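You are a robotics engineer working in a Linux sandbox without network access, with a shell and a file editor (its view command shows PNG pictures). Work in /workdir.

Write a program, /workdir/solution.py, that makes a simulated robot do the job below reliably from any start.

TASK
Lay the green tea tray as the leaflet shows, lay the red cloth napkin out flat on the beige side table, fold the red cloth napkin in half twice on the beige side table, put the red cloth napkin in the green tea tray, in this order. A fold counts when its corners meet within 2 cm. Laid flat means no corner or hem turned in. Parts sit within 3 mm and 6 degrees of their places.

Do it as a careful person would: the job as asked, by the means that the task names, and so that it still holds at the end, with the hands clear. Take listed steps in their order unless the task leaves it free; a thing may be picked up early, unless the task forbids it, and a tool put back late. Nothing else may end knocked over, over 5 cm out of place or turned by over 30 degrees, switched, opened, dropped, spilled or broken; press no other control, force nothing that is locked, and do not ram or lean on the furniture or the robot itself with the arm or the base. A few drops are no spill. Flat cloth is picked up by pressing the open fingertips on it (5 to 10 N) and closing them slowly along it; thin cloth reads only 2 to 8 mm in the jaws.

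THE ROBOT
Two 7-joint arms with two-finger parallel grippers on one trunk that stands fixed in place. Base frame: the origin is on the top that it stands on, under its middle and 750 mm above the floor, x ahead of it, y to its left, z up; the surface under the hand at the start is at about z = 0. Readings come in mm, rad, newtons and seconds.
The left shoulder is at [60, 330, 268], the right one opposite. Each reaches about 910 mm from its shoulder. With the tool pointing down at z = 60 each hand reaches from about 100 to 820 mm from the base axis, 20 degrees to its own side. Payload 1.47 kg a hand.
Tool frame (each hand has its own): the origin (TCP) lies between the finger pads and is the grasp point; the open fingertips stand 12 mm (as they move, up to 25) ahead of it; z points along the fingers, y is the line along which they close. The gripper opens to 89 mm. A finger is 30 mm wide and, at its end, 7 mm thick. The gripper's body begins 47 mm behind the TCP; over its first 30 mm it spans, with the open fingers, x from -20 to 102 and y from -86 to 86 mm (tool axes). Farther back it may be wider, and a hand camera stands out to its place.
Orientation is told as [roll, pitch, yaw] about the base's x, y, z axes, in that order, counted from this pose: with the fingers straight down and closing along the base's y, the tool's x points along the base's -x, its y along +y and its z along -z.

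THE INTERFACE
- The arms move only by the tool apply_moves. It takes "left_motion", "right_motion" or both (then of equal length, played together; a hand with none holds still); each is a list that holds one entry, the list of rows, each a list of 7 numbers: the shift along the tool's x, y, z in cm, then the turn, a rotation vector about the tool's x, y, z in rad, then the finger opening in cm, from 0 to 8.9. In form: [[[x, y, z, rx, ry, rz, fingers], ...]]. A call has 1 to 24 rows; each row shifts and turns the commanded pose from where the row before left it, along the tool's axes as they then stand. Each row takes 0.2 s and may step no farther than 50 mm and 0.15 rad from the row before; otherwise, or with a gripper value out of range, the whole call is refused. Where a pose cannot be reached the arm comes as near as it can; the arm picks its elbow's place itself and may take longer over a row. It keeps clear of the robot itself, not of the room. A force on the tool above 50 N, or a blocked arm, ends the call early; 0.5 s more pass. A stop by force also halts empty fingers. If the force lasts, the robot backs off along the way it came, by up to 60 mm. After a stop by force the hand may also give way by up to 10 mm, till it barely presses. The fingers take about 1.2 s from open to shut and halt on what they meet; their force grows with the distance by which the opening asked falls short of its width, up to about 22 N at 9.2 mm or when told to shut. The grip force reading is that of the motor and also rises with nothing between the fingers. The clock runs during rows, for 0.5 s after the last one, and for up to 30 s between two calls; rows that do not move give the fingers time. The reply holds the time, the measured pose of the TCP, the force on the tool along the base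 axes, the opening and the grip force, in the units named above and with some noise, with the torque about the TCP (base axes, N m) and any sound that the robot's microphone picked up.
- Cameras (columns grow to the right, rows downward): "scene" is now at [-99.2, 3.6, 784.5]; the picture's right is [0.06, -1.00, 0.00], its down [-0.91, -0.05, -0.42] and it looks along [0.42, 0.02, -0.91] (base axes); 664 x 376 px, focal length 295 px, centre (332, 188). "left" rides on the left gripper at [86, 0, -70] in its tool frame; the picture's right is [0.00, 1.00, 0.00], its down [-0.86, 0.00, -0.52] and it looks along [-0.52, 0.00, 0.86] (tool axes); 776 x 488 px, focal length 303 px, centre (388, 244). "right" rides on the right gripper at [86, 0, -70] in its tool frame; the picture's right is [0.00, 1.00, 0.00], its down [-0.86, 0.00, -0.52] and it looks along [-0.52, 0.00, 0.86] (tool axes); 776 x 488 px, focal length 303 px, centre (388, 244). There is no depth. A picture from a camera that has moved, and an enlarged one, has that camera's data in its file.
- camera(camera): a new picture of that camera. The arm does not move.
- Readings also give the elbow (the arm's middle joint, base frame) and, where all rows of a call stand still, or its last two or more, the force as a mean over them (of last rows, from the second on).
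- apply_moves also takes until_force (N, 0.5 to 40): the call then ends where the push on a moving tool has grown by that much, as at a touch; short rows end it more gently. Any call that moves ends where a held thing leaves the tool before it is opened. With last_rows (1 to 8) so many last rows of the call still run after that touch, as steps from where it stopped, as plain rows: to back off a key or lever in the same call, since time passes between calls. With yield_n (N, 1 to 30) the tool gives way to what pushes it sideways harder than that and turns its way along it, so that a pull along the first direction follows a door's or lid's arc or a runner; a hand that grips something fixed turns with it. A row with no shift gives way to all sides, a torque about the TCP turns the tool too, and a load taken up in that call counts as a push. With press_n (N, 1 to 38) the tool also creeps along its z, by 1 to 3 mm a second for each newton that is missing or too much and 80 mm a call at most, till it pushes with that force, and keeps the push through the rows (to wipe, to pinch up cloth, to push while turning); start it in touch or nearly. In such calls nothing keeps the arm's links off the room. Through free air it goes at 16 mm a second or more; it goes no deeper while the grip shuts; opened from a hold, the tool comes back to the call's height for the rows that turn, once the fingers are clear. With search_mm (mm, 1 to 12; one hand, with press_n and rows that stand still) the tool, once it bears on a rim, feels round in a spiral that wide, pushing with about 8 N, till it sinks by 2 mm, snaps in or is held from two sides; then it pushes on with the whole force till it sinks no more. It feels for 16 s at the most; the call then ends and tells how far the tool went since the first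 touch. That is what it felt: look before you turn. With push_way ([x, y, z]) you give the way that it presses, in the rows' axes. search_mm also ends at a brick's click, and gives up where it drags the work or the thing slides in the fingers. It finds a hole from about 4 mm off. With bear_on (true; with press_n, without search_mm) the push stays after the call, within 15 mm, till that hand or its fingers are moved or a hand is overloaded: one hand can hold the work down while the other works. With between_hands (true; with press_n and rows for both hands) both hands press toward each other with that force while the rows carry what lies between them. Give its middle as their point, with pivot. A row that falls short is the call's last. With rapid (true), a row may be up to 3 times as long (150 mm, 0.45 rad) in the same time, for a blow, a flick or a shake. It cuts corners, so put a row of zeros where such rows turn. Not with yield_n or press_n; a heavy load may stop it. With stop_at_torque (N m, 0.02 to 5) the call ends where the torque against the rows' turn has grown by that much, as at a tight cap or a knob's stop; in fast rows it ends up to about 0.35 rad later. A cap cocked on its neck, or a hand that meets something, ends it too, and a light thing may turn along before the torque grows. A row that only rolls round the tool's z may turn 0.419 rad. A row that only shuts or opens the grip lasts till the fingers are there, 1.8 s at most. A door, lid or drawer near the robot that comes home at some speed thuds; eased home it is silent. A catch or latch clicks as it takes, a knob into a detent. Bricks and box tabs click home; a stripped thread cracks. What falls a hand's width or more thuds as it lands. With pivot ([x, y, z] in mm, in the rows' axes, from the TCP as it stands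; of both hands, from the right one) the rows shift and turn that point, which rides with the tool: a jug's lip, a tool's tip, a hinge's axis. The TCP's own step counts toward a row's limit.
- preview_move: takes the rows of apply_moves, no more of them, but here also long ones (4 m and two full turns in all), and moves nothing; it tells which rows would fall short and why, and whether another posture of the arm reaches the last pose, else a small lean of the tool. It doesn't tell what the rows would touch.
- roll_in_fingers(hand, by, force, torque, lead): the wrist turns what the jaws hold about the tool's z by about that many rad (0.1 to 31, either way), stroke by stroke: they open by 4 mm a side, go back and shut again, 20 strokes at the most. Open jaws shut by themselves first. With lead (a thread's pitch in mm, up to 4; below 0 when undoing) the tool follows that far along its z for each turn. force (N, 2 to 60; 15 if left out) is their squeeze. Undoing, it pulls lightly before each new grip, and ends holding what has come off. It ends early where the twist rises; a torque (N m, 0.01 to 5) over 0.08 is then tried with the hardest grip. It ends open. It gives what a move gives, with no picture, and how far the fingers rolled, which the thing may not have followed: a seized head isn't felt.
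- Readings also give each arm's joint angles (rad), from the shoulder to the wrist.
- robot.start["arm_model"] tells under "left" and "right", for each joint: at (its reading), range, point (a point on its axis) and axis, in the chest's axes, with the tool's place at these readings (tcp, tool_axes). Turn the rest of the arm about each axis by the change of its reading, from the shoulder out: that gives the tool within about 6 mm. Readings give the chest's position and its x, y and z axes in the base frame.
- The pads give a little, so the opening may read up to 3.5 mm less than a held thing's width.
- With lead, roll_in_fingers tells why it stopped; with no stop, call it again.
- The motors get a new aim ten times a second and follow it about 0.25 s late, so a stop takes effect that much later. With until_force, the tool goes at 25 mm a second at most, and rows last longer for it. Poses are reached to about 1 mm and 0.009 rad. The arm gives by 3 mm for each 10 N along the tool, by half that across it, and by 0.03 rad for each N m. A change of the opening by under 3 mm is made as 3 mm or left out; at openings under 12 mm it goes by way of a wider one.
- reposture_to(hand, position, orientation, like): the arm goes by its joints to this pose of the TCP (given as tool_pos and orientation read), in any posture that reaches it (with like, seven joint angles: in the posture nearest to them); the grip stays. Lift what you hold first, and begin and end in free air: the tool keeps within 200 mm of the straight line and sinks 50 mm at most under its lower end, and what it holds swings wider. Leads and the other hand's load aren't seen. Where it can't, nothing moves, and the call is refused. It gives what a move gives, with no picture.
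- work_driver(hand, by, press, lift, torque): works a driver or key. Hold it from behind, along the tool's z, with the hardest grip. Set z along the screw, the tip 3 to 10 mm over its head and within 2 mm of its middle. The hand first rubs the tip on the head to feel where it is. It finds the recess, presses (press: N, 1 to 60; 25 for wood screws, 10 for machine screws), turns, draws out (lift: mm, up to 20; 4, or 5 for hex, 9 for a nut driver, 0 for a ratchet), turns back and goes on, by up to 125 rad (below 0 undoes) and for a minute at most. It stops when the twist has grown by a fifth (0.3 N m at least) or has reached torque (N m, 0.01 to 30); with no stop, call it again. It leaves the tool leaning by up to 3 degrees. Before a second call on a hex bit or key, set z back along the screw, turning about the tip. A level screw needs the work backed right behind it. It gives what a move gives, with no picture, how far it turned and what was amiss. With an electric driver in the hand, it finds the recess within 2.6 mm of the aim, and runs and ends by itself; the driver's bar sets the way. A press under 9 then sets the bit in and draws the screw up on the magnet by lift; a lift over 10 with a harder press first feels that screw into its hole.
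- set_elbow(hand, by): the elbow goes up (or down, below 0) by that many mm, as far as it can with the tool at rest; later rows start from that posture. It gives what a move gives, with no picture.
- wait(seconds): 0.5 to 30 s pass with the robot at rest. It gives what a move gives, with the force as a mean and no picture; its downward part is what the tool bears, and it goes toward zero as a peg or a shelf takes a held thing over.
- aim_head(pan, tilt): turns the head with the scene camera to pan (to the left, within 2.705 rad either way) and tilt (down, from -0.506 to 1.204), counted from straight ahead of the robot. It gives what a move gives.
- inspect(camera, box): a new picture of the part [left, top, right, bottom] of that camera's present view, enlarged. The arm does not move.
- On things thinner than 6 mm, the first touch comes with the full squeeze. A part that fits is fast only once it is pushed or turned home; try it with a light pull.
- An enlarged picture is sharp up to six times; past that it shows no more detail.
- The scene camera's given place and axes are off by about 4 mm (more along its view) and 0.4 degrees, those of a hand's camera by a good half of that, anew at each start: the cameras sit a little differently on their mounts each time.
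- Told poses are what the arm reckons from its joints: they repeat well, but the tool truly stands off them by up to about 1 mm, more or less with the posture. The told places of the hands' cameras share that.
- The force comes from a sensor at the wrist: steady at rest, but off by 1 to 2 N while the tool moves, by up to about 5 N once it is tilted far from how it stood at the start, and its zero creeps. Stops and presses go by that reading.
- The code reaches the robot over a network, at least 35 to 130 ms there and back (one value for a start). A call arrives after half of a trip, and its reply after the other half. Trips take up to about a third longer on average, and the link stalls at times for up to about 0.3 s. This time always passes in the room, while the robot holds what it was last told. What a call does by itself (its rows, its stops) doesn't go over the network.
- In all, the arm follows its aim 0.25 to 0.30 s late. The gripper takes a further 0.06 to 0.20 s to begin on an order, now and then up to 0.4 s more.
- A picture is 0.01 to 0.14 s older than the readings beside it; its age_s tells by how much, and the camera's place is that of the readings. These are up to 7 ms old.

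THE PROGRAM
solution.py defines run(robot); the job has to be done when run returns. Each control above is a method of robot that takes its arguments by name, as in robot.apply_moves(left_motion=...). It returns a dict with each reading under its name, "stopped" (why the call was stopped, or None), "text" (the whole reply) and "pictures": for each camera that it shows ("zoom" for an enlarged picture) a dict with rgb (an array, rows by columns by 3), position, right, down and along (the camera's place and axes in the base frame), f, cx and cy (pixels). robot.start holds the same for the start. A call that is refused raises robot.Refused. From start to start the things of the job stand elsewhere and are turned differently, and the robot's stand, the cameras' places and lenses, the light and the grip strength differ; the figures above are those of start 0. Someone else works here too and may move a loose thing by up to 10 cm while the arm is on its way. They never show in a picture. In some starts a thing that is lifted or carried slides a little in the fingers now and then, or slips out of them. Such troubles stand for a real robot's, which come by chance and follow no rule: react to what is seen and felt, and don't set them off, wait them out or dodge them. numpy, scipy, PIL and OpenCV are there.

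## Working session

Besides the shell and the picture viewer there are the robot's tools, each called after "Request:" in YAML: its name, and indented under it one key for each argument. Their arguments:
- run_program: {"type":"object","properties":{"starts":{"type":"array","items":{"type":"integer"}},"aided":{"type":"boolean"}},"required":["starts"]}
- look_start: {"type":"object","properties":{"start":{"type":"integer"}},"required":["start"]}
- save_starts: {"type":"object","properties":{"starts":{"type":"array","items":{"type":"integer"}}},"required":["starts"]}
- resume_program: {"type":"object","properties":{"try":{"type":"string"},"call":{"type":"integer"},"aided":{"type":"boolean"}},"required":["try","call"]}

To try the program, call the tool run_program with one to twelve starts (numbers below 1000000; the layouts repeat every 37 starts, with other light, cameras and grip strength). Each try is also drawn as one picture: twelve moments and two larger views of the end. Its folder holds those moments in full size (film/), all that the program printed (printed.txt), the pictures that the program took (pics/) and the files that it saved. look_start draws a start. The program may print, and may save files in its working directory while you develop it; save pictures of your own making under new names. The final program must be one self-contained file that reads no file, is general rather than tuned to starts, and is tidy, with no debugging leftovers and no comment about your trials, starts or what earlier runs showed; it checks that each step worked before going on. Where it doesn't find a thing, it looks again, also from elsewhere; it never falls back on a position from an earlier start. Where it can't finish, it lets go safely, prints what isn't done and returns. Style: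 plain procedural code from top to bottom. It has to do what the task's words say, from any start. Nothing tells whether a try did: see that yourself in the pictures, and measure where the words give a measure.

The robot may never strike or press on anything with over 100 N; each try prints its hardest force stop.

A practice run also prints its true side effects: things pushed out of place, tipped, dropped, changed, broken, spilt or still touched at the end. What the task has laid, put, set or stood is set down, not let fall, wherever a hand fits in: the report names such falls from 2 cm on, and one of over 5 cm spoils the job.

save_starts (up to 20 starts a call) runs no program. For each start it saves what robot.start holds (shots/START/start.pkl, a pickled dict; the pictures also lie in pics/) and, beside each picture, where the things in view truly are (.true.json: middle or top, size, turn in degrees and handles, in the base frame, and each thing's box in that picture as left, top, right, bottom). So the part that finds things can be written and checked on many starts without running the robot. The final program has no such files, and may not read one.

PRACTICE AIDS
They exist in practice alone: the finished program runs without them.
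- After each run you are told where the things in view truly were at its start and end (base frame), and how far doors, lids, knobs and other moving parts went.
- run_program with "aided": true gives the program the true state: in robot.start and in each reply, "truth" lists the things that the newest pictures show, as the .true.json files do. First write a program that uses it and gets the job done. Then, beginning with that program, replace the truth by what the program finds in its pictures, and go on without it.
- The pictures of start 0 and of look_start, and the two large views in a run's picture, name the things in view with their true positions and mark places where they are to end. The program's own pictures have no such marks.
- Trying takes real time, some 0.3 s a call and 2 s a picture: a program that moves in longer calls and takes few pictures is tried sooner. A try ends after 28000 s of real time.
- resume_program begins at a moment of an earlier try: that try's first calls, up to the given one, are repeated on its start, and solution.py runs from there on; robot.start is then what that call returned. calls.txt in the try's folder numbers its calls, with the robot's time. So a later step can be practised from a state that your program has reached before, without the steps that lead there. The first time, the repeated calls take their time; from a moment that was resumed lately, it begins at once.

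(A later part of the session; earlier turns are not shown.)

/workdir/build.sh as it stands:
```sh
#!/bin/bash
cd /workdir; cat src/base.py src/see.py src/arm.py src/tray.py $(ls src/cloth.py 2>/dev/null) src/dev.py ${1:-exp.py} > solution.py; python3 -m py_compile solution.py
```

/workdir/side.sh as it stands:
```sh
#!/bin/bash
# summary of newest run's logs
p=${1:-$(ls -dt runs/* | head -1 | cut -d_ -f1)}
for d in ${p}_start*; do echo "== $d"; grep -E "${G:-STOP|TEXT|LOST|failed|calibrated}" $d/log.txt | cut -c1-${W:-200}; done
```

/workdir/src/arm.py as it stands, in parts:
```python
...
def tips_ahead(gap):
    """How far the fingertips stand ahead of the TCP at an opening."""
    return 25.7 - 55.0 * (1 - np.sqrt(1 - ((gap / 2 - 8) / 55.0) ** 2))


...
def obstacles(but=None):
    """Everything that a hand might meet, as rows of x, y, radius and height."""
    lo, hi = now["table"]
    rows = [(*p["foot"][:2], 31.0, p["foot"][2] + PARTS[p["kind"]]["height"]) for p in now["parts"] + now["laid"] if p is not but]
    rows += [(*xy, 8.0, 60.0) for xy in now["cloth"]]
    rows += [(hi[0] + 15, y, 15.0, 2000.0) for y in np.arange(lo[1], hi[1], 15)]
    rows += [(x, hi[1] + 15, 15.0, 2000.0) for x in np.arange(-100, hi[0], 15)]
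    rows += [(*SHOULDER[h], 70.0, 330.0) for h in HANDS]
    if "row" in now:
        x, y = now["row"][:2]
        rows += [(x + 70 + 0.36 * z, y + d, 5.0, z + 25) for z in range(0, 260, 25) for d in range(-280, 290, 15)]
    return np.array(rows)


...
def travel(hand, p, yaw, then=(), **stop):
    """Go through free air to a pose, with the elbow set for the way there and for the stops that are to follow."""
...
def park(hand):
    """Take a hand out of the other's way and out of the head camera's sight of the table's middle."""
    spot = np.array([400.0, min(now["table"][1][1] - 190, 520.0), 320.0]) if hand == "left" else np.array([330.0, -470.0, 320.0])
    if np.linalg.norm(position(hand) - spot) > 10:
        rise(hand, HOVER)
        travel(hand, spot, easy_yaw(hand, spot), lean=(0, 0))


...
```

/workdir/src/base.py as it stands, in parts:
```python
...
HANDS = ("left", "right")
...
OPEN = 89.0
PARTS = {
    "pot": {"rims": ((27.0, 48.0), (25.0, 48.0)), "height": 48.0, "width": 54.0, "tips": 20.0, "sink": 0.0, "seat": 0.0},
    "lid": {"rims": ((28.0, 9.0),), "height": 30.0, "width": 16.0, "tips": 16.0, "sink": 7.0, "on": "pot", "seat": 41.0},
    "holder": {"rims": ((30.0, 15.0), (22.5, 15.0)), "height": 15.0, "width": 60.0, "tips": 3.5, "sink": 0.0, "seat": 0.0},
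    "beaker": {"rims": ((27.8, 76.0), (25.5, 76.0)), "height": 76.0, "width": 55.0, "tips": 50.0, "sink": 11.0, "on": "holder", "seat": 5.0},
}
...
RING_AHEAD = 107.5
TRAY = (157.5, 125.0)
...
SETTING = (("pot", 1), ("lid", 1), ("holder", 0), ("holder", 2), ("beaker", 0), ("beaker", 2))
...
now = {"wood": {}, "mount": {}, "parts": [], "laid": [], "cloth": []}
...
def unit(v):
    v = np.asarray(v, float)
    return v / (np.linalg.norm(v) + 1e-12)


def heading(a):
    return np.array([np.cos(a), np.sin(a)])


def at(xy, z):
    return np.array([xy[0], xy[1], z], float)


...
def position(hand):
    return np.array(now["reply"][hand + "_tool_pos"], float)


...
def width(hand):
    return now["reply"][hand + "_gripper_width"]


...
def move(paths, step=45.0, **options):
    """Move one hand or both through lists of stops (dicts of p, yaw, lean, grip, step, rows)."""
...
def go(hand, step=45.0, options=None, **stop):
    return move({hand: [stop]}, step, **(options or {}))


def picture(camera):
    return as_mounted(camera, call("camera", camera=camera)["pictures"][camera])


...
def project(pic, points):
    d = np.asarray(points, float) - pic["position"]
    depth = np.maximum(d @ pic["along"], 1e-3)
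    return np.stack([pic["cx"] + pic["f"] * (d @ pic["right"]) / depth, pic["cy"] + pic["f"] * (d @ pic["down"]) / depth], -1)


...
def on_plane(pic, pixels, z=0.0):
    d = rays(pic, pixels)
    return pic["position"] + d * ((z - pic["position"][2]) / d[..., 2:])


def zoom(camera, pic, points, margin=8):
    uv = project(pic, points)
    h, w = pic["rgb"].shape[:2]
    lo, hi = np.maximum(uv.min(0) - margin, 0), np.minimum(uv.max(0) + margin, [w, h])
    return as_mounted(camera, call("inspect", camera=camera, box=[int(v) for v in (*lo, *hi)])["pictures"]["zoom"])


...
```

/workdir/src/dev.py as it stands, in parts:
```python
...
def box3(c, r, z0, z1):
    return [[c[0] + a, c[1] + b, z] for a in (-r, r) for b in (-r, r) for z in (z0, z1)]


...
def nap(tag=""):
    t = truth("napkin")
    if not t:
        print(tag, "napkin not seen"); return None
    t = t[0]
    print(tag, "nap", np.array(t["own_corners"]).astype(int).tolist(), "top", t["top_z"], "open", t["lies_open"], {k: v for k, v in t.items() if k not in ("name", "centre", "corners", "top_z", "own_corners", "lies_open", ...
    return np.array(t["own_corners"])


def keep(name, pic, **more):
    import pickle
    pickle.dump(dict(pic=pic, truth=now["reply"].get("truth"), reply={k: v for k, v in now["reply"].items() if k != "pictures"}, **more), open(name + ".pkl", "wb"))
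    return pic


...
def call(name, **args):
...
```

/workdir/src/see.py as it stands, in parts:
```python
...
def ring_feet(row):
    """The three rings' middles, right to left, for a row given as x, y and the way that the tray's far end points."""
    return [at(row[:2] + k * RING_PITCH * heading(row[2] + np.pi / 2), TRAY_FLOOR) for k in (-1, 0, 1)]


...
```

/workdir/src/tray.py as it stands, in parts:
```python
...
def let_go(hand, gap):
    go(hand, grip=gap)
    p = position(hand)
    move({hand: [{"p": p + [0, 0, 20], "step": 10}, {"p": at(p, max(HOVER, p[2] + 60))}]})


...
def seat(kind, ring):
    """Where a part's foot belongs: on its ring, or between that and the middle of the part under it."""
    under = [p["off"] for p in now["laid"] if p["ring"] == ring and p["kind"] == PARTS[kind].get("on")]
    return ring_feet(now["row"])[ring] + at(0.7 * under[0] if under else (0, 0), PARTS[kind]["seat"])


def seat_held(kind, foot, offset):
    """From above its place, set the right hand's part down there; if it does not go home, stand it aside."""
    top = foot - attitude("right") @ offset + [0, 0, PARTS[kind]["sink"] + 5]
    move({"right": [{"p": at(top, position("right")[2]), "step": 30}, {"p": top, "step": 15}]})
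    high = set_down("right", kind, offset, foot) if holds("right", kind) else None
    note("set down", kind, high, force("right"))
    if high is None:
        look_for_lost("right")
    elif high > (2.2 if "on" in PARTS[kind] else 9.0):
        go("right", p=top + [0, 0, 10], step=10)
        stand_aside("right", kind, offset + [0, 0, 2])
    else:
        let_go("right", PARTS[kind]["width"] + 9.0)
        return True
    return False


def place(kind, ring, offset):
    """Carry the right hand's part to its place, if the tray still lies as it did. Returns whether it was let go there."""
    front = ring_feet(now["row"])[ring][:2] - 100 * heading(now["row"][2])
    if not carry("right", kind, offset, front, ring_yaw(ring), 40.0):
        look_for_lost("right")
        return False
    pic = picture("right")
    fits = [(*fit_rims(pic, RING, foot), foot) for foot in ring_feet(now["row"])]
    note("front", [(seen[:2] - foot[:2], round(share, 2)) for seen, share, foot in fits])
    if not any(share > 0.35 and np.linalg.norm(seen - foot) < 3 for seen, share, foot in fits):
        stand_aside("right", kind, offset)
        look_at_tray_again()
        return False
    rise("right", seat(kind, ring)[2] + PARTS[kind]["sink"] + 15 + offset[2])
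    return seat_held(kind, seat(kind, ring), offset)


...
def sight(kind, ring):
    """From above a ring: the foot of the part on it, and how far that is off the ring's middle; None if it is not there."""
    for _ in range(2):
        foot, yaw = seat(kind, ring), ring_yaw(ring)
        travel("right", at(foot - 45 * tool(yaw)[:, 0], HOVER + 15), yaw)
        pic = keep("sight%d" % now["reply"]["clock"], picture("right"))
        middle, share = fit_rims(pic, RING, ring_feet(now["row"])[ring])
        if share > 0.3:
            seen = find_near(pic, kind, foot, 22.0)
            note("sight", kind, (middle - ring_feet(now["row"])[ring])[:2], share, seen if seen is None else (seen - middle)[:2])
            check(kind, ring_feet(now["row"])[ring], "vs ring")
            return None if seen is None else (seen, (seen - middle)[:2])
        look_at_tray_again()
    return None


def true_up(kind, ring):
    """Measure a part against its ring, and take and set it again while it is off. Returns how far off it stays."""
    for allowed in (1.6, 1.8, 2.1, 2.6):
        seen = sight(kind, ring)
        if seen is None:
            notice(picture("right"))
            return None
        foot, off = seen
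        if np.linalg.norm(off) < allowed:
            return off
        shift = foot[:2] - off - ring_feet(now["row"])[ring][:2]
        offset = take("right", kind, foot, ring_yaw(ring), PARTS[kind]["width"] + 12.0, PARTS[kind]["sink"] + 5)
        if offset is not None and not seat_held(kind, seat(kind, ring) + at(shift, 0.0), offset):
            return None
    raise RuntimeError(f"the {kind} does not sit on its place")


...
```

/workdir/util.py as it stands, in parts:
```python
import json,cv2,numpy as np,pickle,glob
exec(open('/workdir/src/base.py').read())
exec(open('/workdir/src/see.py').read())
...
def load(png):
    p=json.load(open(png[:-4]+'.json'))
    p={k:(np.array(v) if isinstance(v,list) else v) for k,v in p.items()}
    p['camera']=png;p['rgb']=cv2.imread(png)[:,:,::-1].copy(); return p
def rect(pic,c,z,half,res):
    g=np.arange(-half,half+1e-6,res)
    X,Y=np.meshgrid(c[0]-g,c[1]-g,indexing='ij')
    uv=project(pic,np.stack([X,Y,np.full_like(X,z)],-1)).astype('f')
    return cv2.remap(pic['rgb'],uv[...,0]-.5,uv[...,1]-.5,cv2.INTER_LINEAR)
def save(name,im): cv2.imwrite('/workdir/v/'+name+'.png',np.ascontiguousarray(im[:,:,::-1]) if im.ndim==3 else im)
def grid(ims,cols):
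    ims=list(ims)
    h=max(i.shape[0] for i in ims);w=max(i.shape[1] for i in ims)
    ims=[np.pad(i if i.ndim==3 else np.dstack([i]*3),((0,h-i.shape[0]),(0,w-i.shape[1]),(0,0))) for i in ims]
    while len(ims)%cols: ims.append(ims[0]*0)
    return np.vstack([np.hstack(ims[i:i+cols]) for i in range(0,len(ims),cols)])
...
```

```bash
cd /workdir && ./side.sh && G="sight|set down|vs ring|front" W=170 ./side.sh | awk '/start10/{p=1} /start20/{p=0} /start25/{p=1} /start31/{p=0} p'
```

```text
== runs/012_start10
21 calibrated [-0.34 -0.54  0.1  -0.    0.    0.  ] [ 479.57 -433.71   -0.  ] 0.12
233 take failed stopped in row 5 (right hand): the force on the tool changed by as much as was asked; the commanded pose now lies on the row's line, as far along as the tool got 72.5
== runs/012_start2
17 calibrated [ 0.67 -0.05  0.67 -0.   -0.   -0.  ] [ 478.78 -434.29    0.  ] 0.13
== runs/012_start20
17 calibrated [ 0.08 -1.29  1.47  0.01  0.    0.  ] [ 479.81 -234.23   -0.  ] 0.13
42 STOP apply_moves stopped in row 5 (left hand): the held thing left the tool; the commanded pose is now the measured one
42 LOST [528.9 416.6 135.7]
105 take failed None 4.0
== runs/012_start25
16 calibrated [ 0.49  1.02 -1.59  0.    0.    0.  ] [ 479.31 -285.07   -0.  ] 0.21
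56 take failed None 42.0
245 STOP apply_moves stopped in row 1 (right hand): the held thing left the tool; the commanded pose is now the measured one
245 LOST [381.6 -18.   65.3]
298 take failed stopped in row 5 (right hand): the force on the tool changed by as much as was asked; the commanded pose now lies on the row's line, as far along as the tool got 72.5
== runs/012_start31
18 calibrated [ 1.03 -0.68  5.16  0.    0.   -0.  ] [ 429.12 -234.51   -0.  ] 0.12
90 take failed None 3.3
106 STOP apply_moves stopped in row 3 (left hand): the held thing left the tool; the commanded pose is now the measured one
106 LOST [429.6 380.1 136.6]
== runs/012_start36
22 calibrated [ 1.54 -1.52  1.52 -0.    0.   -0.  ] [ 430.42 -384.09   -0.  ] 0.12
65 STOP apply_moves stopped in row 8 (right hand): the held thing left the tool; the commanded pose is now the measured one
65 LOST [ 334.7 -340.8   80.8]
== runs/012_start10
74 front [(array([ 0.05, -0.4 ]), np.float64(0.66)), (array([ 0.15, -0.36]), np.float64(1.0)), (array([ 0.22, -0.26]), np.float64(0.75))]
79 set down pot -0.1 [-0.2  0.1  0.6]
83 sight pot [-0.    0.12] 0.64 [-0.45 -0.27]
83   true pot [ 479.57 -433.71    4.  ] err [0.57 0.29] [4.0, 52.0] tilt 0 vs ring
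125 front [(array([-0.21, -0.23]), np.float64(0.82)), (array([-0.13, -0.33]), np.float64(0.72)), (array([-0.1 , -0.29]), np.float64(0.81))]
131 set down lid 0.6 [-0.1 -0.1  0.3]
135 sight lid [0.12 0.14] 0.62 [-0.53 -0.05]
135   true lid [ 479.57 -433.71    4.  ] err [0.57 0.29] [45.0, 75.0] tilt 0 vs ring
180 front [(array([ 0.48, -0.29]), np.float64(1.0)), (array([ 0.52, -0.22]), np.float64(0.49)), (array([ 0.41, -0.23]), np.float64(0.25))]
185 set down holder 2.4 [ 0.4 -0.1  0.5]
189 sight holder [1.28 0.07] 0.69 [-0.64  3.84]
189   true holder [ 479.32 -512.6     4.  ] err [-0.68 -3.6 ] [4.0, 19.0] tilt 0 vs ring
198 set down holder 3.6 [0.2 0.  1.2]
202 sight holder [-1.63 -0.29] 0.77 [3.45 0.68]
202   true holder [ 479.32 -512.6     4.  ] err [-1.68  0.4 ] [4.0, 19.0] tilt 0 vs ring
212 set down holder 3.3 [-0.1 -0.2  0.7]
216 sight holder [-3.96 -0.58] 0.83 [2.87 0.7 ]
216   true holder [ 479.32 -512.6     4.  ] err [1.32 0.4 ] [4.0, 19.0] tilt 0 vs ring
226 set down holder 4.21 [-0.4  0.1  0.8]
229 sight holder [-3.75  1.01] 0.4 [ 2.21 -1.72]
229   true holder [ 479.32 -512.6     4.  ] err [2.32 0.4 ] [4.0, 19.0] tilt 0 vs ring
== runs/012_start2
59 front [(array([0.46, 0.28]), np.float64(0.71)), (array([0.38, 0.31]), np.float64(1.0)), (array([0.28, 0.34]), np.float64(0.7))]
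64 set down pot 0.3 [ 0.1 -0.2  0.3]
68 sight pot [ 0.13 -0.16] 0.68 [-0.95 -0.1 ]
68   true pot [ 478.78 -434.29    4.  ] err [-0.22 -0.29] [4.0, 52.0] tilt 0 vs ring
106 front [(array([ 0.48, -0.42]), np.float64(0.81)), (array([ 0.45, -0.09]), np.float64(0.68)), (array([0.38, 0.02]), np.float64(0.75))]
112 set down lid 0.0 [-0.5  0.4  0.4]
115 sight lid [ 0.35 -0.37] 0.66 [-0.78 -0.24]
115   true lid [ 478.78 -434.29    4.  ] err [-0.22 -0.29] [45.0, 75.0] tilt 0 vs ring
158 front [(array([-0.27, -0.19]), np.float64(1.0)), (array([-0.29, -0.15]), np.float64(0.44)), (array([-0.28, -0.19]), np.float64(0.26))]
164 set down holder -0.21 [0.  0.2 0.4]
167 sight holder [ 0.65 -0.33] 0.84 [-0.58 -0.55]
167   true holder [ 478.86 -513.19    4.  ] err [-1.14 -1.19] [4.0, 19.0] tilt 0 vs ring
209 front [(array([ 1.4, -0.1]), np.float64(0.23)), (array([1.1 , 0.26]), np.float64(0.44)), (array([0.92, 0.3 ]), np.float64(1.0))]
214 set down holder 0.3 [0.4 0.4 0.4]
218 sight holder [ 1.21 -0.01] 0.8 [-1.16 -0.17]
218   true holder [ 478.7  -355.39    4.  ] err [-1.3  -0.39] [4.0, 19.0] tilt 0 vs ring
263 front [(array([ 1.04, -0.29]), np.float64(0.69)), (array([ 1.04, -0.26]), np.float64(0.62)), (array([ 3.54, -3.5 ]), np.float64(0.17))]
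268 set down beaker 0.01 [0.3 0.2 0.2]
272 sight beaker [ 1.31 -0.35] 0.5 [-2.68 -0.85]
272   true beaker [ 478.86 -513.19    4.  ] err [-0.14  0.81] [9.0, 85.0] tilt 0 vs ring
283 set down beaker 0.3 [-0.1  0.3  0.6]
286 sight beaker [ 1.04 -0.27] 0.51 [-0.39 -0.63]
286   true beaker [ 478.86 -513.19    4.  ] err [-2.14 -0.19] [9.0, 85.0] tilt 0 vs ring
332 front [(array([ 2.69, -3.72]), np.float64(0.12)), (array([1.45, 0.16]), np.float64(0.5)), (array([1.31, 0.18]), np.float64(0.69))]
337 set down beaker 0.6 [0.  0.  0.6]
340 sight beaker [ 1.21 -0.22] 0.55 [-2.93 -0.86]
340   true beaker [ 478.7  -355.39    4.  ] err [0.7  0.61] [9.0, 85.0] tilt 0 vs ring
351 set down beaker 0.2 [0.3 0.2 0.1]
355 sight beaker [ 1.08 -0.06] 0.51 [-1.12 -0.25]
355   true beaker [ 478.7  -355.39    4.  ] err [-1.3  -0.39] [9.0, 85.0] tilt 0 vs ring
== runs/012_start25
73 front [(array([-0.22,  0.24]), np.float64(0.55)), (array([-0.  ,  0.05]), np.float64(0.98)), (array([ 0.06, -0.05]), np.float64(0.74))]
78 set down pot 0.4 [-0.1 -0.2  0.2]
82 sight pot [0.15 0.01] 0.6 [ 0.01 -0.88]
82   true pot [ 479.31 -285.07    4.  ] err [-0.69 -0.07] [4.0, 52.0] tilt 0 vs ring
122 front [(array([-0.36,  0.77]), np.float64(0.6)), (array([-0.28,  0.2 ]), np.float64(0.73)), (array([-0.31,  0.3 ]), np.float64(0.78))]
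127 set down lid -0.1 [-0.3 -0.1  0.6]
131 sight lid [0.04 0.27] 0.67 [ 0.53 -0.89]
131   true lid [ 479.31 -285.07    4.  ] err [-0.69 -0.07] [45.0, 75.0] tilt 0 vs ring
176 front [(array([0.47, 0.37]), np.float64(0.97)), (array([0.27, 0.44]), np.float64(0.41)), (array([0.35, 0.99]), np.float64(0.21))]
182 set down holder 1.7 [-0.7 -0.1  0.5]
185 sight holder [2.31 0.39] 1.0 [-0.11 -2.59]
185   true holder [ 479.17 -363.97    4.  ] err [-2.83  1.03] [4.0, 19.0] tilt 0 vs ring
195 set down holder 3.6 [-0.7 -0.1  0.2]
198 sight holder [0.64 0.14] 0.81 [1.12 0.07]
198   true holder [ 479.17 -363.97    4.  ] err [-2.83 -1.97] [4.0, 19.0] tilt 0 vs ring
261 front [(array([0.33, 1.85]), np.float64(0.23)), (array([0.14, 0.44]), np.float64(0.42)), (array([0.25, 0.22]), np.float64(0.98))]
265 set down holder 4.0 [-1.  -0.1  0.7]
268 sight holder [0.45 0.3 ] 0.76 [-0.24  4.94]
268   true holder [ 479.45 -206.17    4.  ] err [-0.55 -6.17] [4.0, 19.0] tilt 0 vs ring
278 set down holder 3.6 [-1.  -0.2  1. ]
282 sight holder [-2.1  -0.06] 0.74 [3.64 0.38]
282   true holder [ 479.45 -206.17    4.  ] err [-1.55 -1.17] [4.0, 19.0] tilt 0 vs ring
291 set down holder 3.9 [-1.1  0.2  0.4]
295 sight holder [-3.85  0.04] 0.78 [ 2.73 -0.95]
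295   true holder [ 479.45 -206.17    4.  ] err [ 1.45 -0.17] [4.0, 19.0] tilt 0 vs ring
301 sight holder [-3.42  0.27] 0.78 [ 1.94 -0.72]
301   true holder [ 479.45 -206.17    4.  ] err [ 1.45 -0.17] [4.0, 19.0] tilt 0 vs ring
347 front [(array([-1.62,  0.24]), np.float64(0.62)), (array([-2.39,  0.41]), np.float64(0.44)), (array([ 0.6, -1.6]), np.float64(0.18))]
353 set down beaker 0.21 [-1.   0.3  0.1]
356 sight beaker [-1.55  0.45] 0.49 [ 1.63 -2.07]
356   true beaker [ 479.17 -363.97    4.  ] err [-0.83  1.03] [9.0, 85.0] tilt 0 vs ring
367 set down beaker 1.21 [-1.1  0.2  0.2]
370 sight beaker [-1.77  0.23] 0.53 [2.28 0.21]
370   true beaker [ 479.17 -363.97    4.  ] err [-0.83 -0.97] [9.0, 85.0] tilt 0 vs ring
381 set down beaker 1.0 [-1.1  0.2  0.1]
384 sight beaker [-1.79  0.27] 0.55 [0.79 0.2 ]
384   true beaker [ 479.17 -363.97    4.  ] err [ 0.17 -0.97] [9.0, 85.0] tilt 0 vs ring
426 front [(array([ 0.47, -3.91]), np.float64(0.19)), (array([-2.97,  0.25]), np.float64(0.45)), (array([-3.5 ,  0.12]), np.float64(0.68))]
431 set down beaker 0.3 [-1.4  0.   0.1]
434 sight beaker [-3.31  0.43] 0.54 [ 4.83 -2.66]
434   true beaker [ 479.45 -206.17    4.  ] err [-1.55  0.83] [9.0, 85.0] tilt 0 vs ring
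446 set down beaker 0.3 [-1.2  0.   0.3]
449 sight beaker [-3.17  0.23] 0.51 [ 1.7  -1.03]
449   true beaker [ 479.45 -206.17    4.  ] err [ 1.45 -1.17] [9.0, 85.0] tilt 0 vs ring
460 set down beaker 0.1 [-1.2  0.1 -0.1]
463 sight beaker [-3.31  0.28] 0.48 [1.79 0.95]
463   true beaker [ 479.45 -206.17    4.  ] err [ 1.45 -2.17] [9.0, 85.0] tilt 0 vs ring
```

```bash
cd /workdir && cat > t5.py <<'E'
from util import *
ims=[]
for f in sorted(glob.glob('runs/012_*/lost*.pkl')):
    d=pickle.load(open(f,'rb')); im=d['pic']['rgb']; ims.append(cv2.resize(im,(582,366)))
    print(f,[(t['name'][-6:],t['centre'],t['tilt']) for t in d['truth'] if any(t['name'].endswith(k) for k in PARTS)])
for f in sorted(glob.glob('runs/012_start2/sight*.pkl'))[1:3]:
    d=pickle.load(open(f,'rb')); im=d['pic']['rgb']; ims.append(cv2.resize(im,(582,366)))
save('a',grid(ims,3))
E
python3 t5.py; grep -E "elbow" runs/012_start{2,10}/log.txt | cut -c1-170 | head -14
```

```text
runs/012_start20/lost43.pkl [('holder', [545.0, 464.0, 8.0], 0), ('beaker', [443.0, 308.0, 38.0], 0), ('holder', [430.0, 486.0, 8.0], 0), ('beaker', [434.0, 624.0, 38.0], 0), ('ar pot', [584.0, 554.0, 24.0], 0), ('ot lid', [659.0, 368.0, 15.0], 0)]
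runs/012_start25/lost245.pkl [('holder', [378.0, -17.0, 8.0], 0), ('beaker', [675.0, 319.0, 38.0], 0), ('holder', [482.0, -362.0, 12.0], 0), ('beaker', [531.0, 444.0, 38.0], 0), ('ar pot', [480.0, -285.0, 28.0], 0), ('ot lid', [481.0, -285.0, 60.0], 0)]
runs/012_start31/lost106.pkl [('holder', [549.0, 470.0, 8.0], 0), ('beaker', [472.0, 579.0, 38.0], 0), ('holder', [404.0, 451.0, 8.0], 0), ('beaker', [347.0, 336.0, 38.0], 0), ('ar pot', [429.0, -234.0, 28.0], 0), ('ot lid', [430.0, 379.0, 15.0], 0)]
runs/012_start36/lost66.pkl [('holder', [383.0, 417.0, 8.0], 0), ('beaker', [559.0, 352.0, 38.0], 0), ('holder', [637.0, 231.0, 8.0], 0), ('beaker', [409.0, 298.0, 38.0], 0), ('ar pot', [326.0, -232.0, 24.0], 0), ('ot lid', [455.0, 212.0, 15.0], 0)]
runs/012_start2/log.txt:19 elbow left 12.88 24.39 [ 0.42 -0.43 -0.12  2.29 -0.05  1.29 -2.82] [ 0.28 -0.43  0.    2.29 -0.    1.28 -2.87]
runs/012_start2/log.txt:286 elbow right 18.45 23.23 [-1.04 -0.01  0.72  2.27 -0.01  0.88  1.25] [-0.33 -0.    0.01  2.27 -0.01  0.88  1.26]
runs/012_start2/log.txt:314 elbow right 13.68 21.09 [-1.   -0.66  0.38  2.31  0.23  1.46  1.01] [-0.28 -0.61 -0.14  2.32 -0.08  1.43  1.35]
runs/012_start10/log.txt:43 elbow left 16.82 22.81 [-0.14  0.52  0.1   1.61 -0.06  1.02 -2.71] [ 0.08  0.52 -0.17  1.61  0.1   1.02 -2.8 ]
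runs/012_start10/log.txt:54 elbow left 6.81 22.35 [ 0.61  0.25  0.3   2.   -0.09  0.9  -2.62] [ 0.48  0.26  0.44  2.   -0.14  0.91 -2.59]
```

View /workdir/v/a.png

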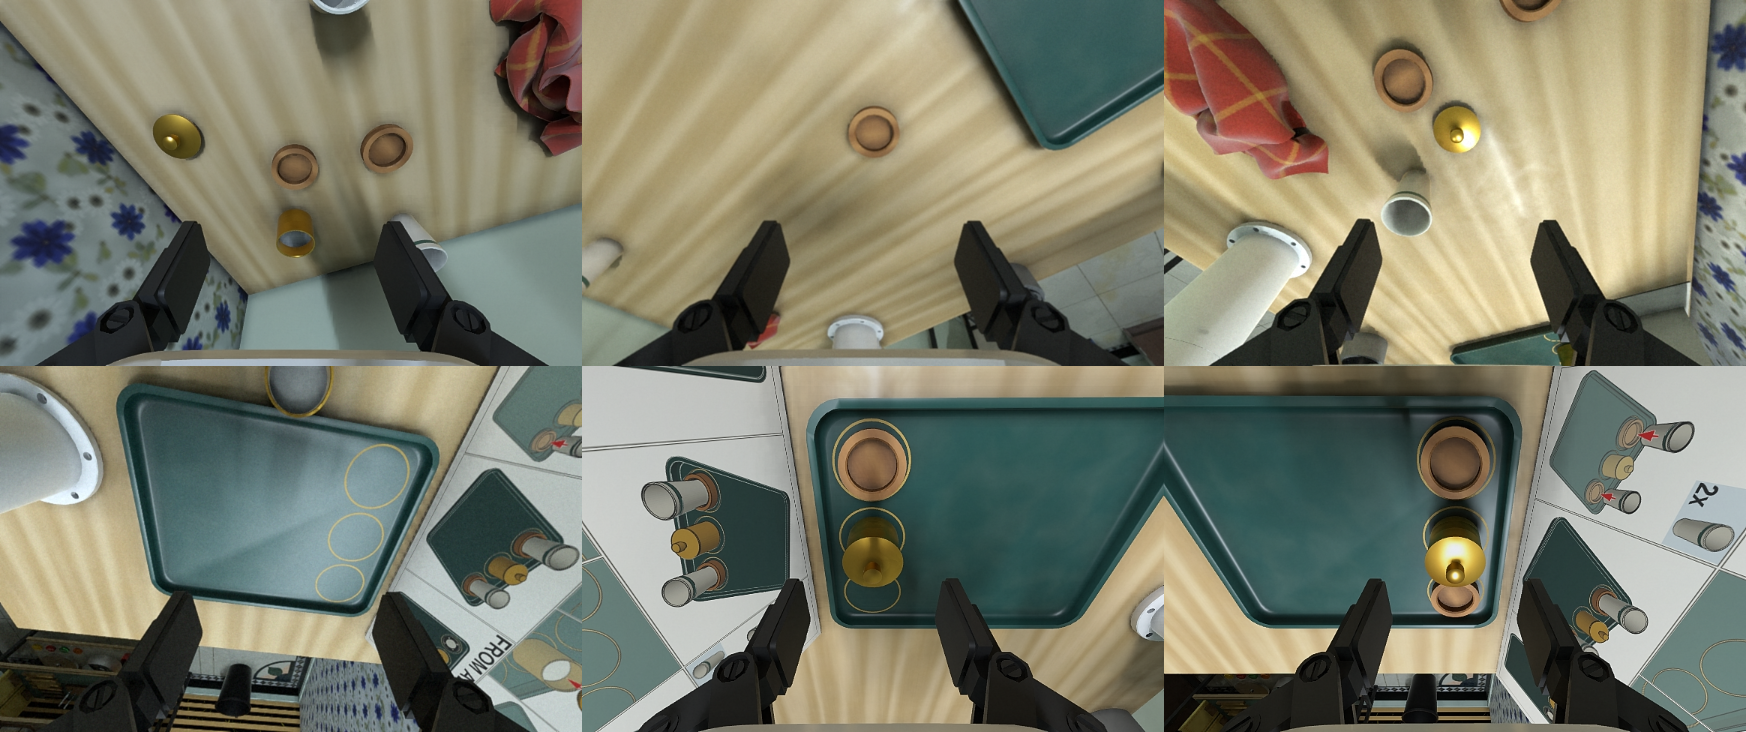

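```bash
cd /workdir && python3 - <<'E'
s=open('/workdir/src/base.py').read()
s=s.replace('"tips": 3.5,','"tips": 8.5,')
open('/workdir/src/base.py','w').write(s)
s=open('/workdir/src/tray.py').read()
s=s.replace('let_go("right", PARTS[kind]["width"] + 9.0)','let_go("right", PARTS[kind]["width"] + 7.0)')
s=s.replace('PARTS[kind]["width"] + 12.0, PARTS[kind]["sink"] + 5)','PARTS[kind]["width"] + 9.0, PARTS[kind]["sink"] + 5)')
s=s.replace('''        shift = foot[:2] - off - ring_feet(now["row"])[ring][:2]
''','')
s=s.replace("seat(kind, ring) + at(shift, 0.0), offset)","seat(kind, ring), offset)")
s=s.replace('''            return None if seen is None else (seen, (seen - middle)[:2])''','''            now["row"][:2] += (middle - ring_feet(now["row"])[ring])[:2]
            return None if seen is None else (seen, (seen - middle)[:2])''')
open('/workdir/src/tray.py','w').write(s)
s=open('/workdir/src/arm.py').read()
s=s.replace('''for d in range(-280, 290, 15)]
''','''for d in range(-280, 290, 15)]
        rows += [(x - RING_AHEAD + a * TRAY[0], y + b * TRAY[1], 6.0, 20.0) for t in np.linspace(-1, 1, 25) for a, b in ((t, 1), (t, -1), (1, t), (-1, t))]
''')
open('/workdir/src/arm.py','w').write(s)
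E
cat > t6.py <<'E'
from util import *
ims=[]
for f in sorted(glob.glob('runs/012_*/napkin.pkl'))+sorted(glob.glob('runs/009_*/napkin.pkl')):
    d=pickle.load(open(f,'rb')); pic=d['pic']; t=[t for t in d['truth'] if 'napkin' in t['name']]
    if not t: continue
    t=t[0]; c=np.array(t['centre']); im=rect(pic,c,8,180,1.0).copy()
    for i,p in enumerate(t['own_corners']):
        q=on_plane(pic,project(pic,p),8); u,v=int(180-(q[1]-c[1])),int(180-(q[0]-c[0])); cv2.circle(im,(u,v),4,(0,255,255),1); cv2.putText(im,f'{i}:{int(p[2])}',(u+4,v),0,.45,(0,0,255),1)
    ims.append(im)
save('a',grid(ims,5))
E
python3 t6.py; ls runs/008_start1/pics runs/008_start1; cat runs/008_start1/printed.txt | cut -c1-220
```

```text
runs/008_start1:
calls.txt
film
film.png
pics
printed.txt
solution.py

runs/008_start1/pics:
000_left.json
000_left.png
000_right.json
000_right.png
000_scene.json
000_scene.png
012_left.json
012_left.png
014_left.json
014_left.png
019_scene.json
019_scene.png
020_zoom.json
020_zoom.png
021_left.json
021_left.png
start nap [[317, 306, 1], [294, 205, 1], [325, 301, 43], [232, 416, 5]] top 69.0 open 0.18 {}
[288.16203458 226.21127436] 3.4101720841086736
touch t 12.6 l [289.2, 225.7, 27.6] [-0.004, 0.005, -2.871] F [0.1, -0.1, 1.0] w 36.0 0.1 stopped in row 5 (left hand): the force on the tool changed by as much as was asked; the commanded pose now lies on the row's line
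press t 13.8 l [289.5, 225.5, 27.0] [-0.007, 0.009, -2.871] F [-0.9, 0.4, 9.1] w 36.4 1.2 
shut t 23.8 l [289.9, 225.7, 27.2] [0.003, 0.0, -2.875] F [-0.4, -1.0, 5.5] w 2.0 28.3 

lift t 25.3 l [286.8, 226.2, 77.7] [0.002, 0.0, -2.875] F [0.3, 0.0, -0.4] w 2.0 28.1 
lift nap [[318, 298, 1], [310, 212, 41], [311, 288, 51], [240, 405, 15]] top 63.0 open 0.18 {}
lift t 28.6 l [288.3, 226.1, 479.7] [0.002, 0.0, -2.873] F [-0.1, 0.2, -0.4] w 2.0 27.8 
lift t 30.9 l [400.9, -1.6, 479.4] [-0.002, -0.002, -2.875] F [0.4, 0.0, -0.5] w 2.0 27.8 
hang nap [[453, -62, 210], [422, -14, 442], [370, -36, 191], [391, 76, 89]] top 465.0 open 0.15 {}
97.51981830596924
```

View /workdir/v/a.png

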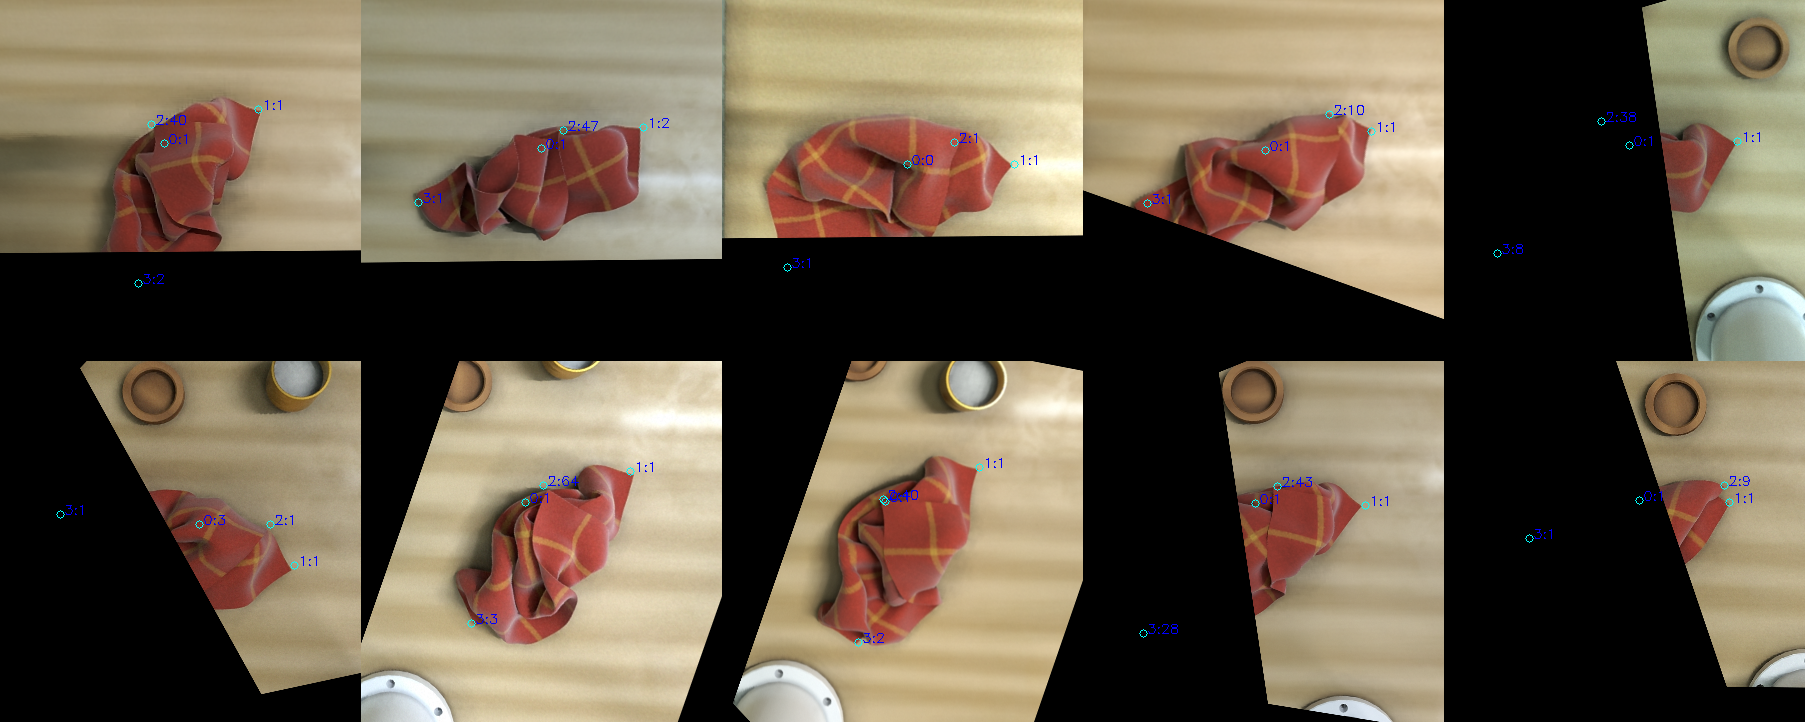

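```bash
cd /workdir && tail -4 runs/012_start2/calls.txt && python3 - <<'E'
import pickle
st=pickle.load(open('/workdir/shots/2/start.pkl','rb'))
d=open('/workdir/src/dev.py').read()
if 'def resume' not in d:
    d+='''

ARM = %r


def resume(robot, tray):
    now.update(robot=robot, reply=robot.start, arm=ARM, chest=np.array([0.0, 0.0, 268.0]))
    if "left_tool_pos" not in robot.start:
        call("wait", seconds=0.5)
    now["grip"] = {h: OPEN if width(h) > 85 else (0.0 if now["reply"][h + "_grip_force"] > 5 else width(h)) for h in HANDS}
    now["table"] = np.array([tray[0] - 415.0, tray[1] - 260]), np.array([tray[0] + 362.0, tray[1] + 915])
    now["row"] = np.array([tray[0] + 107.5, tray[1], 0.0])
    now["laid"] = [{"kind": k, "ring": r, "foot": seat(k, r), "off": np.zeros(2)} for k, r in SETTING]


def top_view(name, centre, half=300):
    pic = keep(name, zoom("scene", picture("scene"), box3(centre, half, 0, 20)))
    return nap(name)
''' % st['arm_model']
    open('/workdir/src/dev.py','w').write(d)
E
cat > src/cloth.py <<'E'

# ---------------------------------------------------------------- the napkin

PINCH_GAP = 36.0
PINCH_Z = 27.0


def pinch(hand, xy, floor=0.0, gap=PINCH_GAP, press=7.0):
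    """From above a point of the cloth: press the open fingertips on it and close them along it."""
    z = floor + tips_ahead(gap) + 1.5
    move({hand: [{"p": at(xy, position(hand)[2]), "grip": gap}, {"p": at(xy, z + 14), "step": 25}]})
    go(hand, p=at(xy, z - 8), step=3, options={"until_force": 4.0})
    go(hand, rows=2, options={"press_n": press})
    go(hand, grip=0.0, rows=3, options={"press_n": press})
    return width(hand)
E
cat > exp.py <<'E'


def run(robot):
    resume(robot, (372, -434))
    call("aim_head", pan=0.1, tilt=1.0)
    park("right")
    c = top_view("c0", (330, 100))
    a = c[1]
    inward = unit(np.array([244, 211]) - a[:2]); inward = heading(np.radians(150))
    xy = a[:2] + 20 * inward
    yaw = np.arctan2(inward[1], inward[0]) - np.pi / 2
    travel("left", at(xy, 120), yaw, then=[{"p": at(xy, 27)}, {"p": at(xy, 470)}])
    print("pinch", pinch("left", xy), now["reply"]["clock"])
    go("left", p=at(xy, 60), step=15)
    top_view("c1", (330, 100))
    for k, turn in enumerate((0.0, 0.8, 1.6, 2.4, 3.2)):
        start = np.array([400, -130, 480.0])
        y = -0.3 + turn
        go("left", p=at(position("left") * [1, 0.6, 1], 250))
        travel("left", start, y, then=[{"p": [400, 270, 40]}])
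        call("wait", seconds=1.5)
        picture("scene"); nap(f"hang {y:.1f}")
        move({"left": [{"p": [400, -130, 420], "step": 30}, {"p": [400, 200, 90], "step": 30}, {"p": [400, 290, 40], "step": 25}]})
        top_view(f"lay{k}", (400, 80), 260)
    print(now["reply"]["clock"])
E
./build.sh
cat > show.py <<'E'
from util import *
import sys,os
# show.py cols half res glob...   rectified napkin views with true corners
cols,half,res=int(sys.argv[1]),float(sys.argv[2]),float(sys.argv[3])
pats=sys.argv[4:]
last=max(glob.glob('runs/*'),key=os.path.getmtime)
fs=[f for p in pats for f in sorted(glob.glob(p if '/' in p else f'{last}/{p}.pkl'),key=os.path.getmtime if 0 else None)]
ims=[]
for f in fs:
    d=pickle.load(open(f,'rb')); pic=d['pic']; t=[t for t in d['truth'] or [] if 'napkin' in t['name']]
    c=np.array(t[0]['centre']) if t else on_plane(pic,[pic['rgb'].shape[1]/2,pic['rgb'].shape[0]/2])
    im=rect(pic,c,2,half,res).copy()
    for i,p in enumerate(t[0]['own_corners'] if t else []):
        q=on_plane(pic,project(pic,p),2); u,v=int((half-(q[1]-c[1]))/res),int((half-(q[0]-c[0]))/res); cv2.circle(im,(u,v),4,(0,255,255),1); cv2.putText(im,f'{i}:{int(p[2])}',(u+4,v),0,.45,(0,0,255),1)
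    cv2.putText(im,f.split('_start')[-1][:-4],(3,14),0,.5,(255,0,255),1)
    ims.append(im)
save('a',grid(ims,cols))
E
```

```text
239 358.3 s aim_head
240 358.4 s camera
241 361.8 s apply_moves
242 361.9 s camera
```

Request:
resume_program:
  try: "runs/012_start2"
  call: 237
  aided: true

```text
start 2: the program crashed; ended at 380 s after 16 calls; force stops 0; side effects: cloth napkin is still touched; picture: runs/013_start2/film.png
truly, at the start (base frame, mm): wooden cup holder middle [394.0, 416.0, 8.0], turned -95.0 degrees; white tea beaker middle [663.0, 183.0, 38.0], turned -81.0 degrees; wooden cup holder middle [434.0, 253.0, 8.0], turned -144.0 degrees; white tea beaker middle [650.0, 344.0, 38.0], turned 70.0 degrees; brass sugar pot middle [401.0, 145.0, 24.0], turned -94.0 degrees; sugar pot lid middle [567.0, 171.0, 15.0], turned -111.0 degrees; red cloth napkin middle [244.0, 211.0, 25.0], its own corners [[282.0, 228.0, 1.0], [317.0, 132.0, 1.0], [291.0, 229.0, 40.0], [139.0, 255.0, 2.0]], 19% lying open; beige side table top [347.0, -104.0, 0.0], turned -90.0 degrees; tea tray top [372.0, -434.0, 4.0], turned -90.0 degrees; green tea tray middle [372.0, -434.0, 10.0], turned -90.0 degrees
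truly, at the end (base frame, mm): wooden cup holder middle [479.0, -356.0, 12.0], turned -35.0 degrees; white tea beaker middle [481.0, -513.0, 47.0], turned 13.0 degrees; wooden cup holder middle [480.0, -513.0, 12.0], turned -64.0 degrees; white tea beaker middle [480.0, -355.0, 47.0], turned 142.0 degrees; brass sugar pot middle [480.0, -434.0, 28.0], turned 172.0 degrees; sugar pot lid middle [480.0, -434.0, 60.0], turned 156.0 degrees; red cloth napkin middle [416.0, -114.0, 254.0], its own corners [[368.0, -40.0, 233.0], [387.0, -112.0, 435.0], [345.0, -127.0, 156.0], [466.0, -147.0, 61.0]], 13% lying open; beige side table top [347.0, -104.0, 0.0], turned -90.0 degrees; tea tray top [373.0, -434.0, 4.0], turned -90.0 degrees; green tea tray middle [373.0, -434.0, 10.0], turned -90.0 degrees; tea tray leaflet middle [649.0, -489.0, 133.0], turned -91.0 degrees
c0 nap [[282, 228, 1], [317, 132, 1], [291, 229, 40], [139, 255, 2]] top 75.0 open 0.19 {}
pinch 2.3 372.6
c1 nap [[283, 229, 1], [299, 140, 32], [287, 226, 42], [138, 256, 2]] top 61.0 open 0.19 {}
Traceback (most recent call last):
  File "solution.py", line 1022, in run
    travel("left", start, y, then=[{"p": [400, 270, 40]}])
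    ~~~~~~^^^^^^^^^^^^^^^^^^^^^^^^^^^^^^^^^^^^^^^^^^^^^^^^
  File "solution.py", line 584, in travel
    raise RuntimeError(f"the {hand} arm is held up on its way")
RuntimeError: the left arm is held up on its way
```

```bash
cd /workdir && cat runs/013_start2/log.txt | cut -c1-260; tail -5 runs/013_start2/joints.txt | cut -c1-200; cat runs/013_start2/calls.txt | tail -8
```

```text
358 elbow left 7.47 17.9 [ 0.17 -0.47 -0.08  2.22 -0.04  1.39 -2.58] [ 0.02 -0.47  0.03  2.22  0.01  1.39 -2.63]
379 TEXT apply_moves ['left hand out of reach, approached as far as the arm can: row 10 (row 10: the arm is stretched; short by 27.0 mm and 0.105 rad)']
380 TEXT apply_moves ['left hand out of reach, approached as far as the arm can: row 1 (row 1: the arm is stretched; short by 28.0 mm and 0.105 rad)']
["apply_moves", 372.6, [300.2, 141.3, 26.1], [-0.002, -0.005, 1.049], [0.077, -0.082, 0.62, 2.836, 0.117, 0.374, -1.506], [75.9, 297.9, 564.0], [-0.7, -0.1, 6.9], 2.3, [330.2, -470.5, 319.9], [0.0, -0
["apply_moves", 373.8, [299.5, 142.6, 57.9], [0.0, -0.004, 1.049], [0.14, -0.232, 0.578, 2.826, 0.246, 0.524, -1.602], [32.1, 305.1, 563.2], [0.1, -0.1, -0.7], 2.3, [330.2, -470.5, 319.8], [0.0, -0.00
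["apply_moves", 375.7, [299.2, 85.3, 250.1], [-0.002, -0.005, 1.049], [0.201, -0.524, 0.51, 2.402, 0.258, 1.218, -1.532], [-49.9, 326.1, 545.0], [0.0, 0.3, -0.9], 2.3, [330.2, -470.5, 319.9], [0.0, -0
["apply_moves", 378.6, [391.5, -112.6, 460.0], [0.003, 0.0, -0.192], [0.798, 0.682, 0.546, 0.377, -0.398, 2.122, -2.311], [193.9, 153.8, 466.9], [0.3, 0.3, -0.7], 2.3, [330.1, -470.6, 319.9], [0.0, -0
["apply_moves", 379.6, [391.6, -112.4, 460.1], [0.003, 0.0, -0.199], [0.796, 0.681, 0.546, 0.38, -0.396, 2.121, -2.318], [193.9, 153.8, 466.9], [0.0, 0.3, -1.0], 2.3, [330.1, -470.6, 319.9], [0.0, -0.
246 366.0 s apply_moves
247 372.6 s apply_moves
248 373.8 s apply_moves
249 373.9 s camera
250 373.9 s inspect
251 375.7 s apply_moves
252 378.6 s apply_moves
253 379.6 s apply_moves
```

```bash
cd /workdir && sed -i 's/start = np.array(\[400, -130, 480.0\])/start = np.array([390, -60, 455.0])/; s/{"p": \[400, -130, 420\], "step": 30}/{"p": [390, -70, 410], "step": 30}/; s/\[400, 200, 90\]/[400, 220, 100]/; s/\[400, 290, 40\]/[400, 320, 40]/' exp.py && ./build.sh
```

```text
(no output)
```

Request:
resume_program:
  try: "runs/012_start2"
  call: 237
  aided: true

```text
start 2: the program crashed; ended at 391 s after 25 calls; force stops 0; side effects: cloth napkin is still touched; picture: runs/014_start2/film.png
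truly, at the start (base frame, mm): wooden cup holder middle [394.0, 416.0, 8.0], turned -95.0 degrees; white tea beaker middle [663.0, 183.0, 38.0], turned -81.0 degrees; wooden cup holder middle [434.0, 253.0, 8.0], turned -144.0 degrees; white tea beaker middle [650.0, 344.0, 38.0], turned 70.0 degrees; brass sugar pot middle [401.0, 145.0, 24.0], turned -94.0 degrees; sugar pot lid middle [567.0, 171.0, 15.0], turned -111.0 degrees; red cloth napkin middle [244.0, 211.0, 25.0], its own corners [[282.0, 228.0, 1.0], [317.0, 132.0, 1.0], [291.0, 229.0, 40.0], [139.0, 255.0, 2.0]], 19% lying open; beige side table top [347.0, -104.0, 0.0], turned -90.0 degrees; tea tray top [372.0, -434.0, 4.0], turned -90.0 degrees; green tea tray middle [372.0, -434.0, 10.0], turned -90.0 degrees
truly, at the end (base frame, mm): wooden cup holder middle [479.0, -356.0, 12.0], turned -35.0 degrees; white tea beaker middle [481.0, -513.0, 47.0], turned 13.0 degrees; wooden cup holder middle [480.0, -513.0, 12.0], turned -64.0 degrees; white tea beaker middle [480.0, -355.0, 47.0], turned 142.0 degrees; brass sugar pot middle [480.0, -434.0, 28.0], turned 172.0 degrees; sugar pot lid middle [480.0, -434.0, 60.0], turned 156.0 degrees; red cloth napkin middle [429.0, 117.0, 13.0], its own corners [[359.0, 147.0, 1.0], [388.0, 263.0, 47.0], [356.0, 37.0, 1.0], [490.0, -22.0, 3.0]], 38% lying open; beige side table top [347.0, -104.0, 0.0], turned -90.0 degrees; tea tray top [373.0, -434.0, 4.0], turned -90.0 degrees; green tea tray middle [373.0, -434.0, 10.0], turned -90.0 degrees; tea tray leaflet middle [649.0, -489.0, 133.0], turned -91.0 degrees
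c0 nap [[282, 228, 1], [317, 132, 1], [291, 229, 40], [139, 255, 2]] top 75.0 open 0.19 {}
pinch 2.3 372.5
c1 nap [[282, 229, 1], [298, 138, 32], [289, 226, 42], [138, 256, 2]] top 60.0 open 0.19 {}
hang -0.3 nap [[366, 9, 227], [385, -59, 430], [347, -71, 150], [465, -98, 56]] top 444.0 open 0.13 {}
lay0 nap [[359, 147, 1], [391, 284, 35], [356, 37, 1], [490, -22, 3]] top 50.0 open 0.4 {}
Traceback (most recent call last):
  File "solution.py", line 1022, in run
    travel("left", start, y, then=[{"p": [400, 270, 40]}])
    ~~~~~~^^^^^^^^^^^^^^^^^^^^^^^^^^^^^^^^^^^^^^^^^^^^^^^^
  File "solution.py", line 584, in travel
    raise RuntimeError(f"the {hand} arm is held up on its way")
RuntimeError: the left arm is held up on its way
```

```bash
cd /workdir && cat runs/014_start2/log.txt | cut -c1-260; tail -4 runs/014_start2/joints.txt | cut -c1-170; python3 show.py 3 260 1.0 'c*' 'lay*'
```

```text
358 elbow left 7.5 17.9 [ 0.17 -0.47 -0.08  2.22 -0.04  1.39 -2.58] [ 0.02 -0.47  0.03  2.22  0.01  1.39 -2.63]
376 elbow left -7.56 -3.56 [ 0.18 -0.53  0.52  2.4   0.26  1.22 -1.54] None
385 STOP apply_moves stopped in row 22 (left hand): the arm was blocked (forearm on something outside); the commanded pose is now the measured one
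385 TEXT apply_moves ['the left forearm leant on something, up to 31 N']
386 STOP apply_moves stopped in row 2 (left hand): the arm was blocked (forearm on something outside); the commanded pose is now the measured one
386 TEXT apply_moves ['the left forearm leant on something, up to 35 N']
386 elbow left -54.23 -9.41 [ 1.16 -0.18 -1.05  2.69 -0.32  0.57 -3.06] [ 0.64 -0.11 -0.51  2.7  -0.13  0.55 -3.2 ]
387 TEXT reposture_to ['the left forearm leant on something, up to 8 N']
388 STOP apply_moves stopped in row 2 (left hand): the arm was blocked (forearm on something outside); the commanded pose is now the measured one
388 TEXT apply_moves ['the left forearm leant on something, up to 63 N']
388 elbow left -51.99 -6.72 [ 1.15 -0.18 -1.03  2.69 -0.34  0.59 -3.03] [ 0.63 -0.11 -0.48  2.7  -0.15  0.56 -3.17]
389 TEXT reposture_to ['the left forearm leant on something, up to 25 N']
391 STOP apply_moves stopped in row 2 (left hand): the arm was blocked (forearm on something outside); the commanded pose is now the measured one
391 TEXT apply_moves ['the left forearm leant on something, up to 40 N']
["reposture_to", 387.1, [396.2, 280.8, 62.0], [0.012, 0.01, -0.309], [1.162, -0.178, -1.056, 2.693, -0.318, 0.567, -3.065], [90.9, 372.0, 561.0], [-0.1, 0.1, -0.8], 2.3, 
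["apply_moves", 388.0, [393.9, 280.1, 63.2], [0.026, 0.021, -0.302], [1.148, -0.183, -1.03, 2.691, -0.34, 0.586, -3.03], [90.1, 372.8, 561.2], [-0.2, 0.2, -0.3], 2.3, [32
["reposture_to", 389.0, [394.1, 279.6, 63.2], [0.024, 0.019, -0.302], [1.08, -0.166, -0.956, 2.693, -0.3, 0.579, -3.058], [89.1, 365.7, 561.9], [0.0, 0.2, -0.6], 2.3, [33
["apply_moves", 390.7, [393.9, 259.9, 72.2], [0.031, 0.019, -0.279], [1.089, -0.182, -0.901, 2.674, -0.305, 0.62, -2.971], [87.1, 368.0, 562.0], [0.0, -0.1, -0.7], 2.3, [
```

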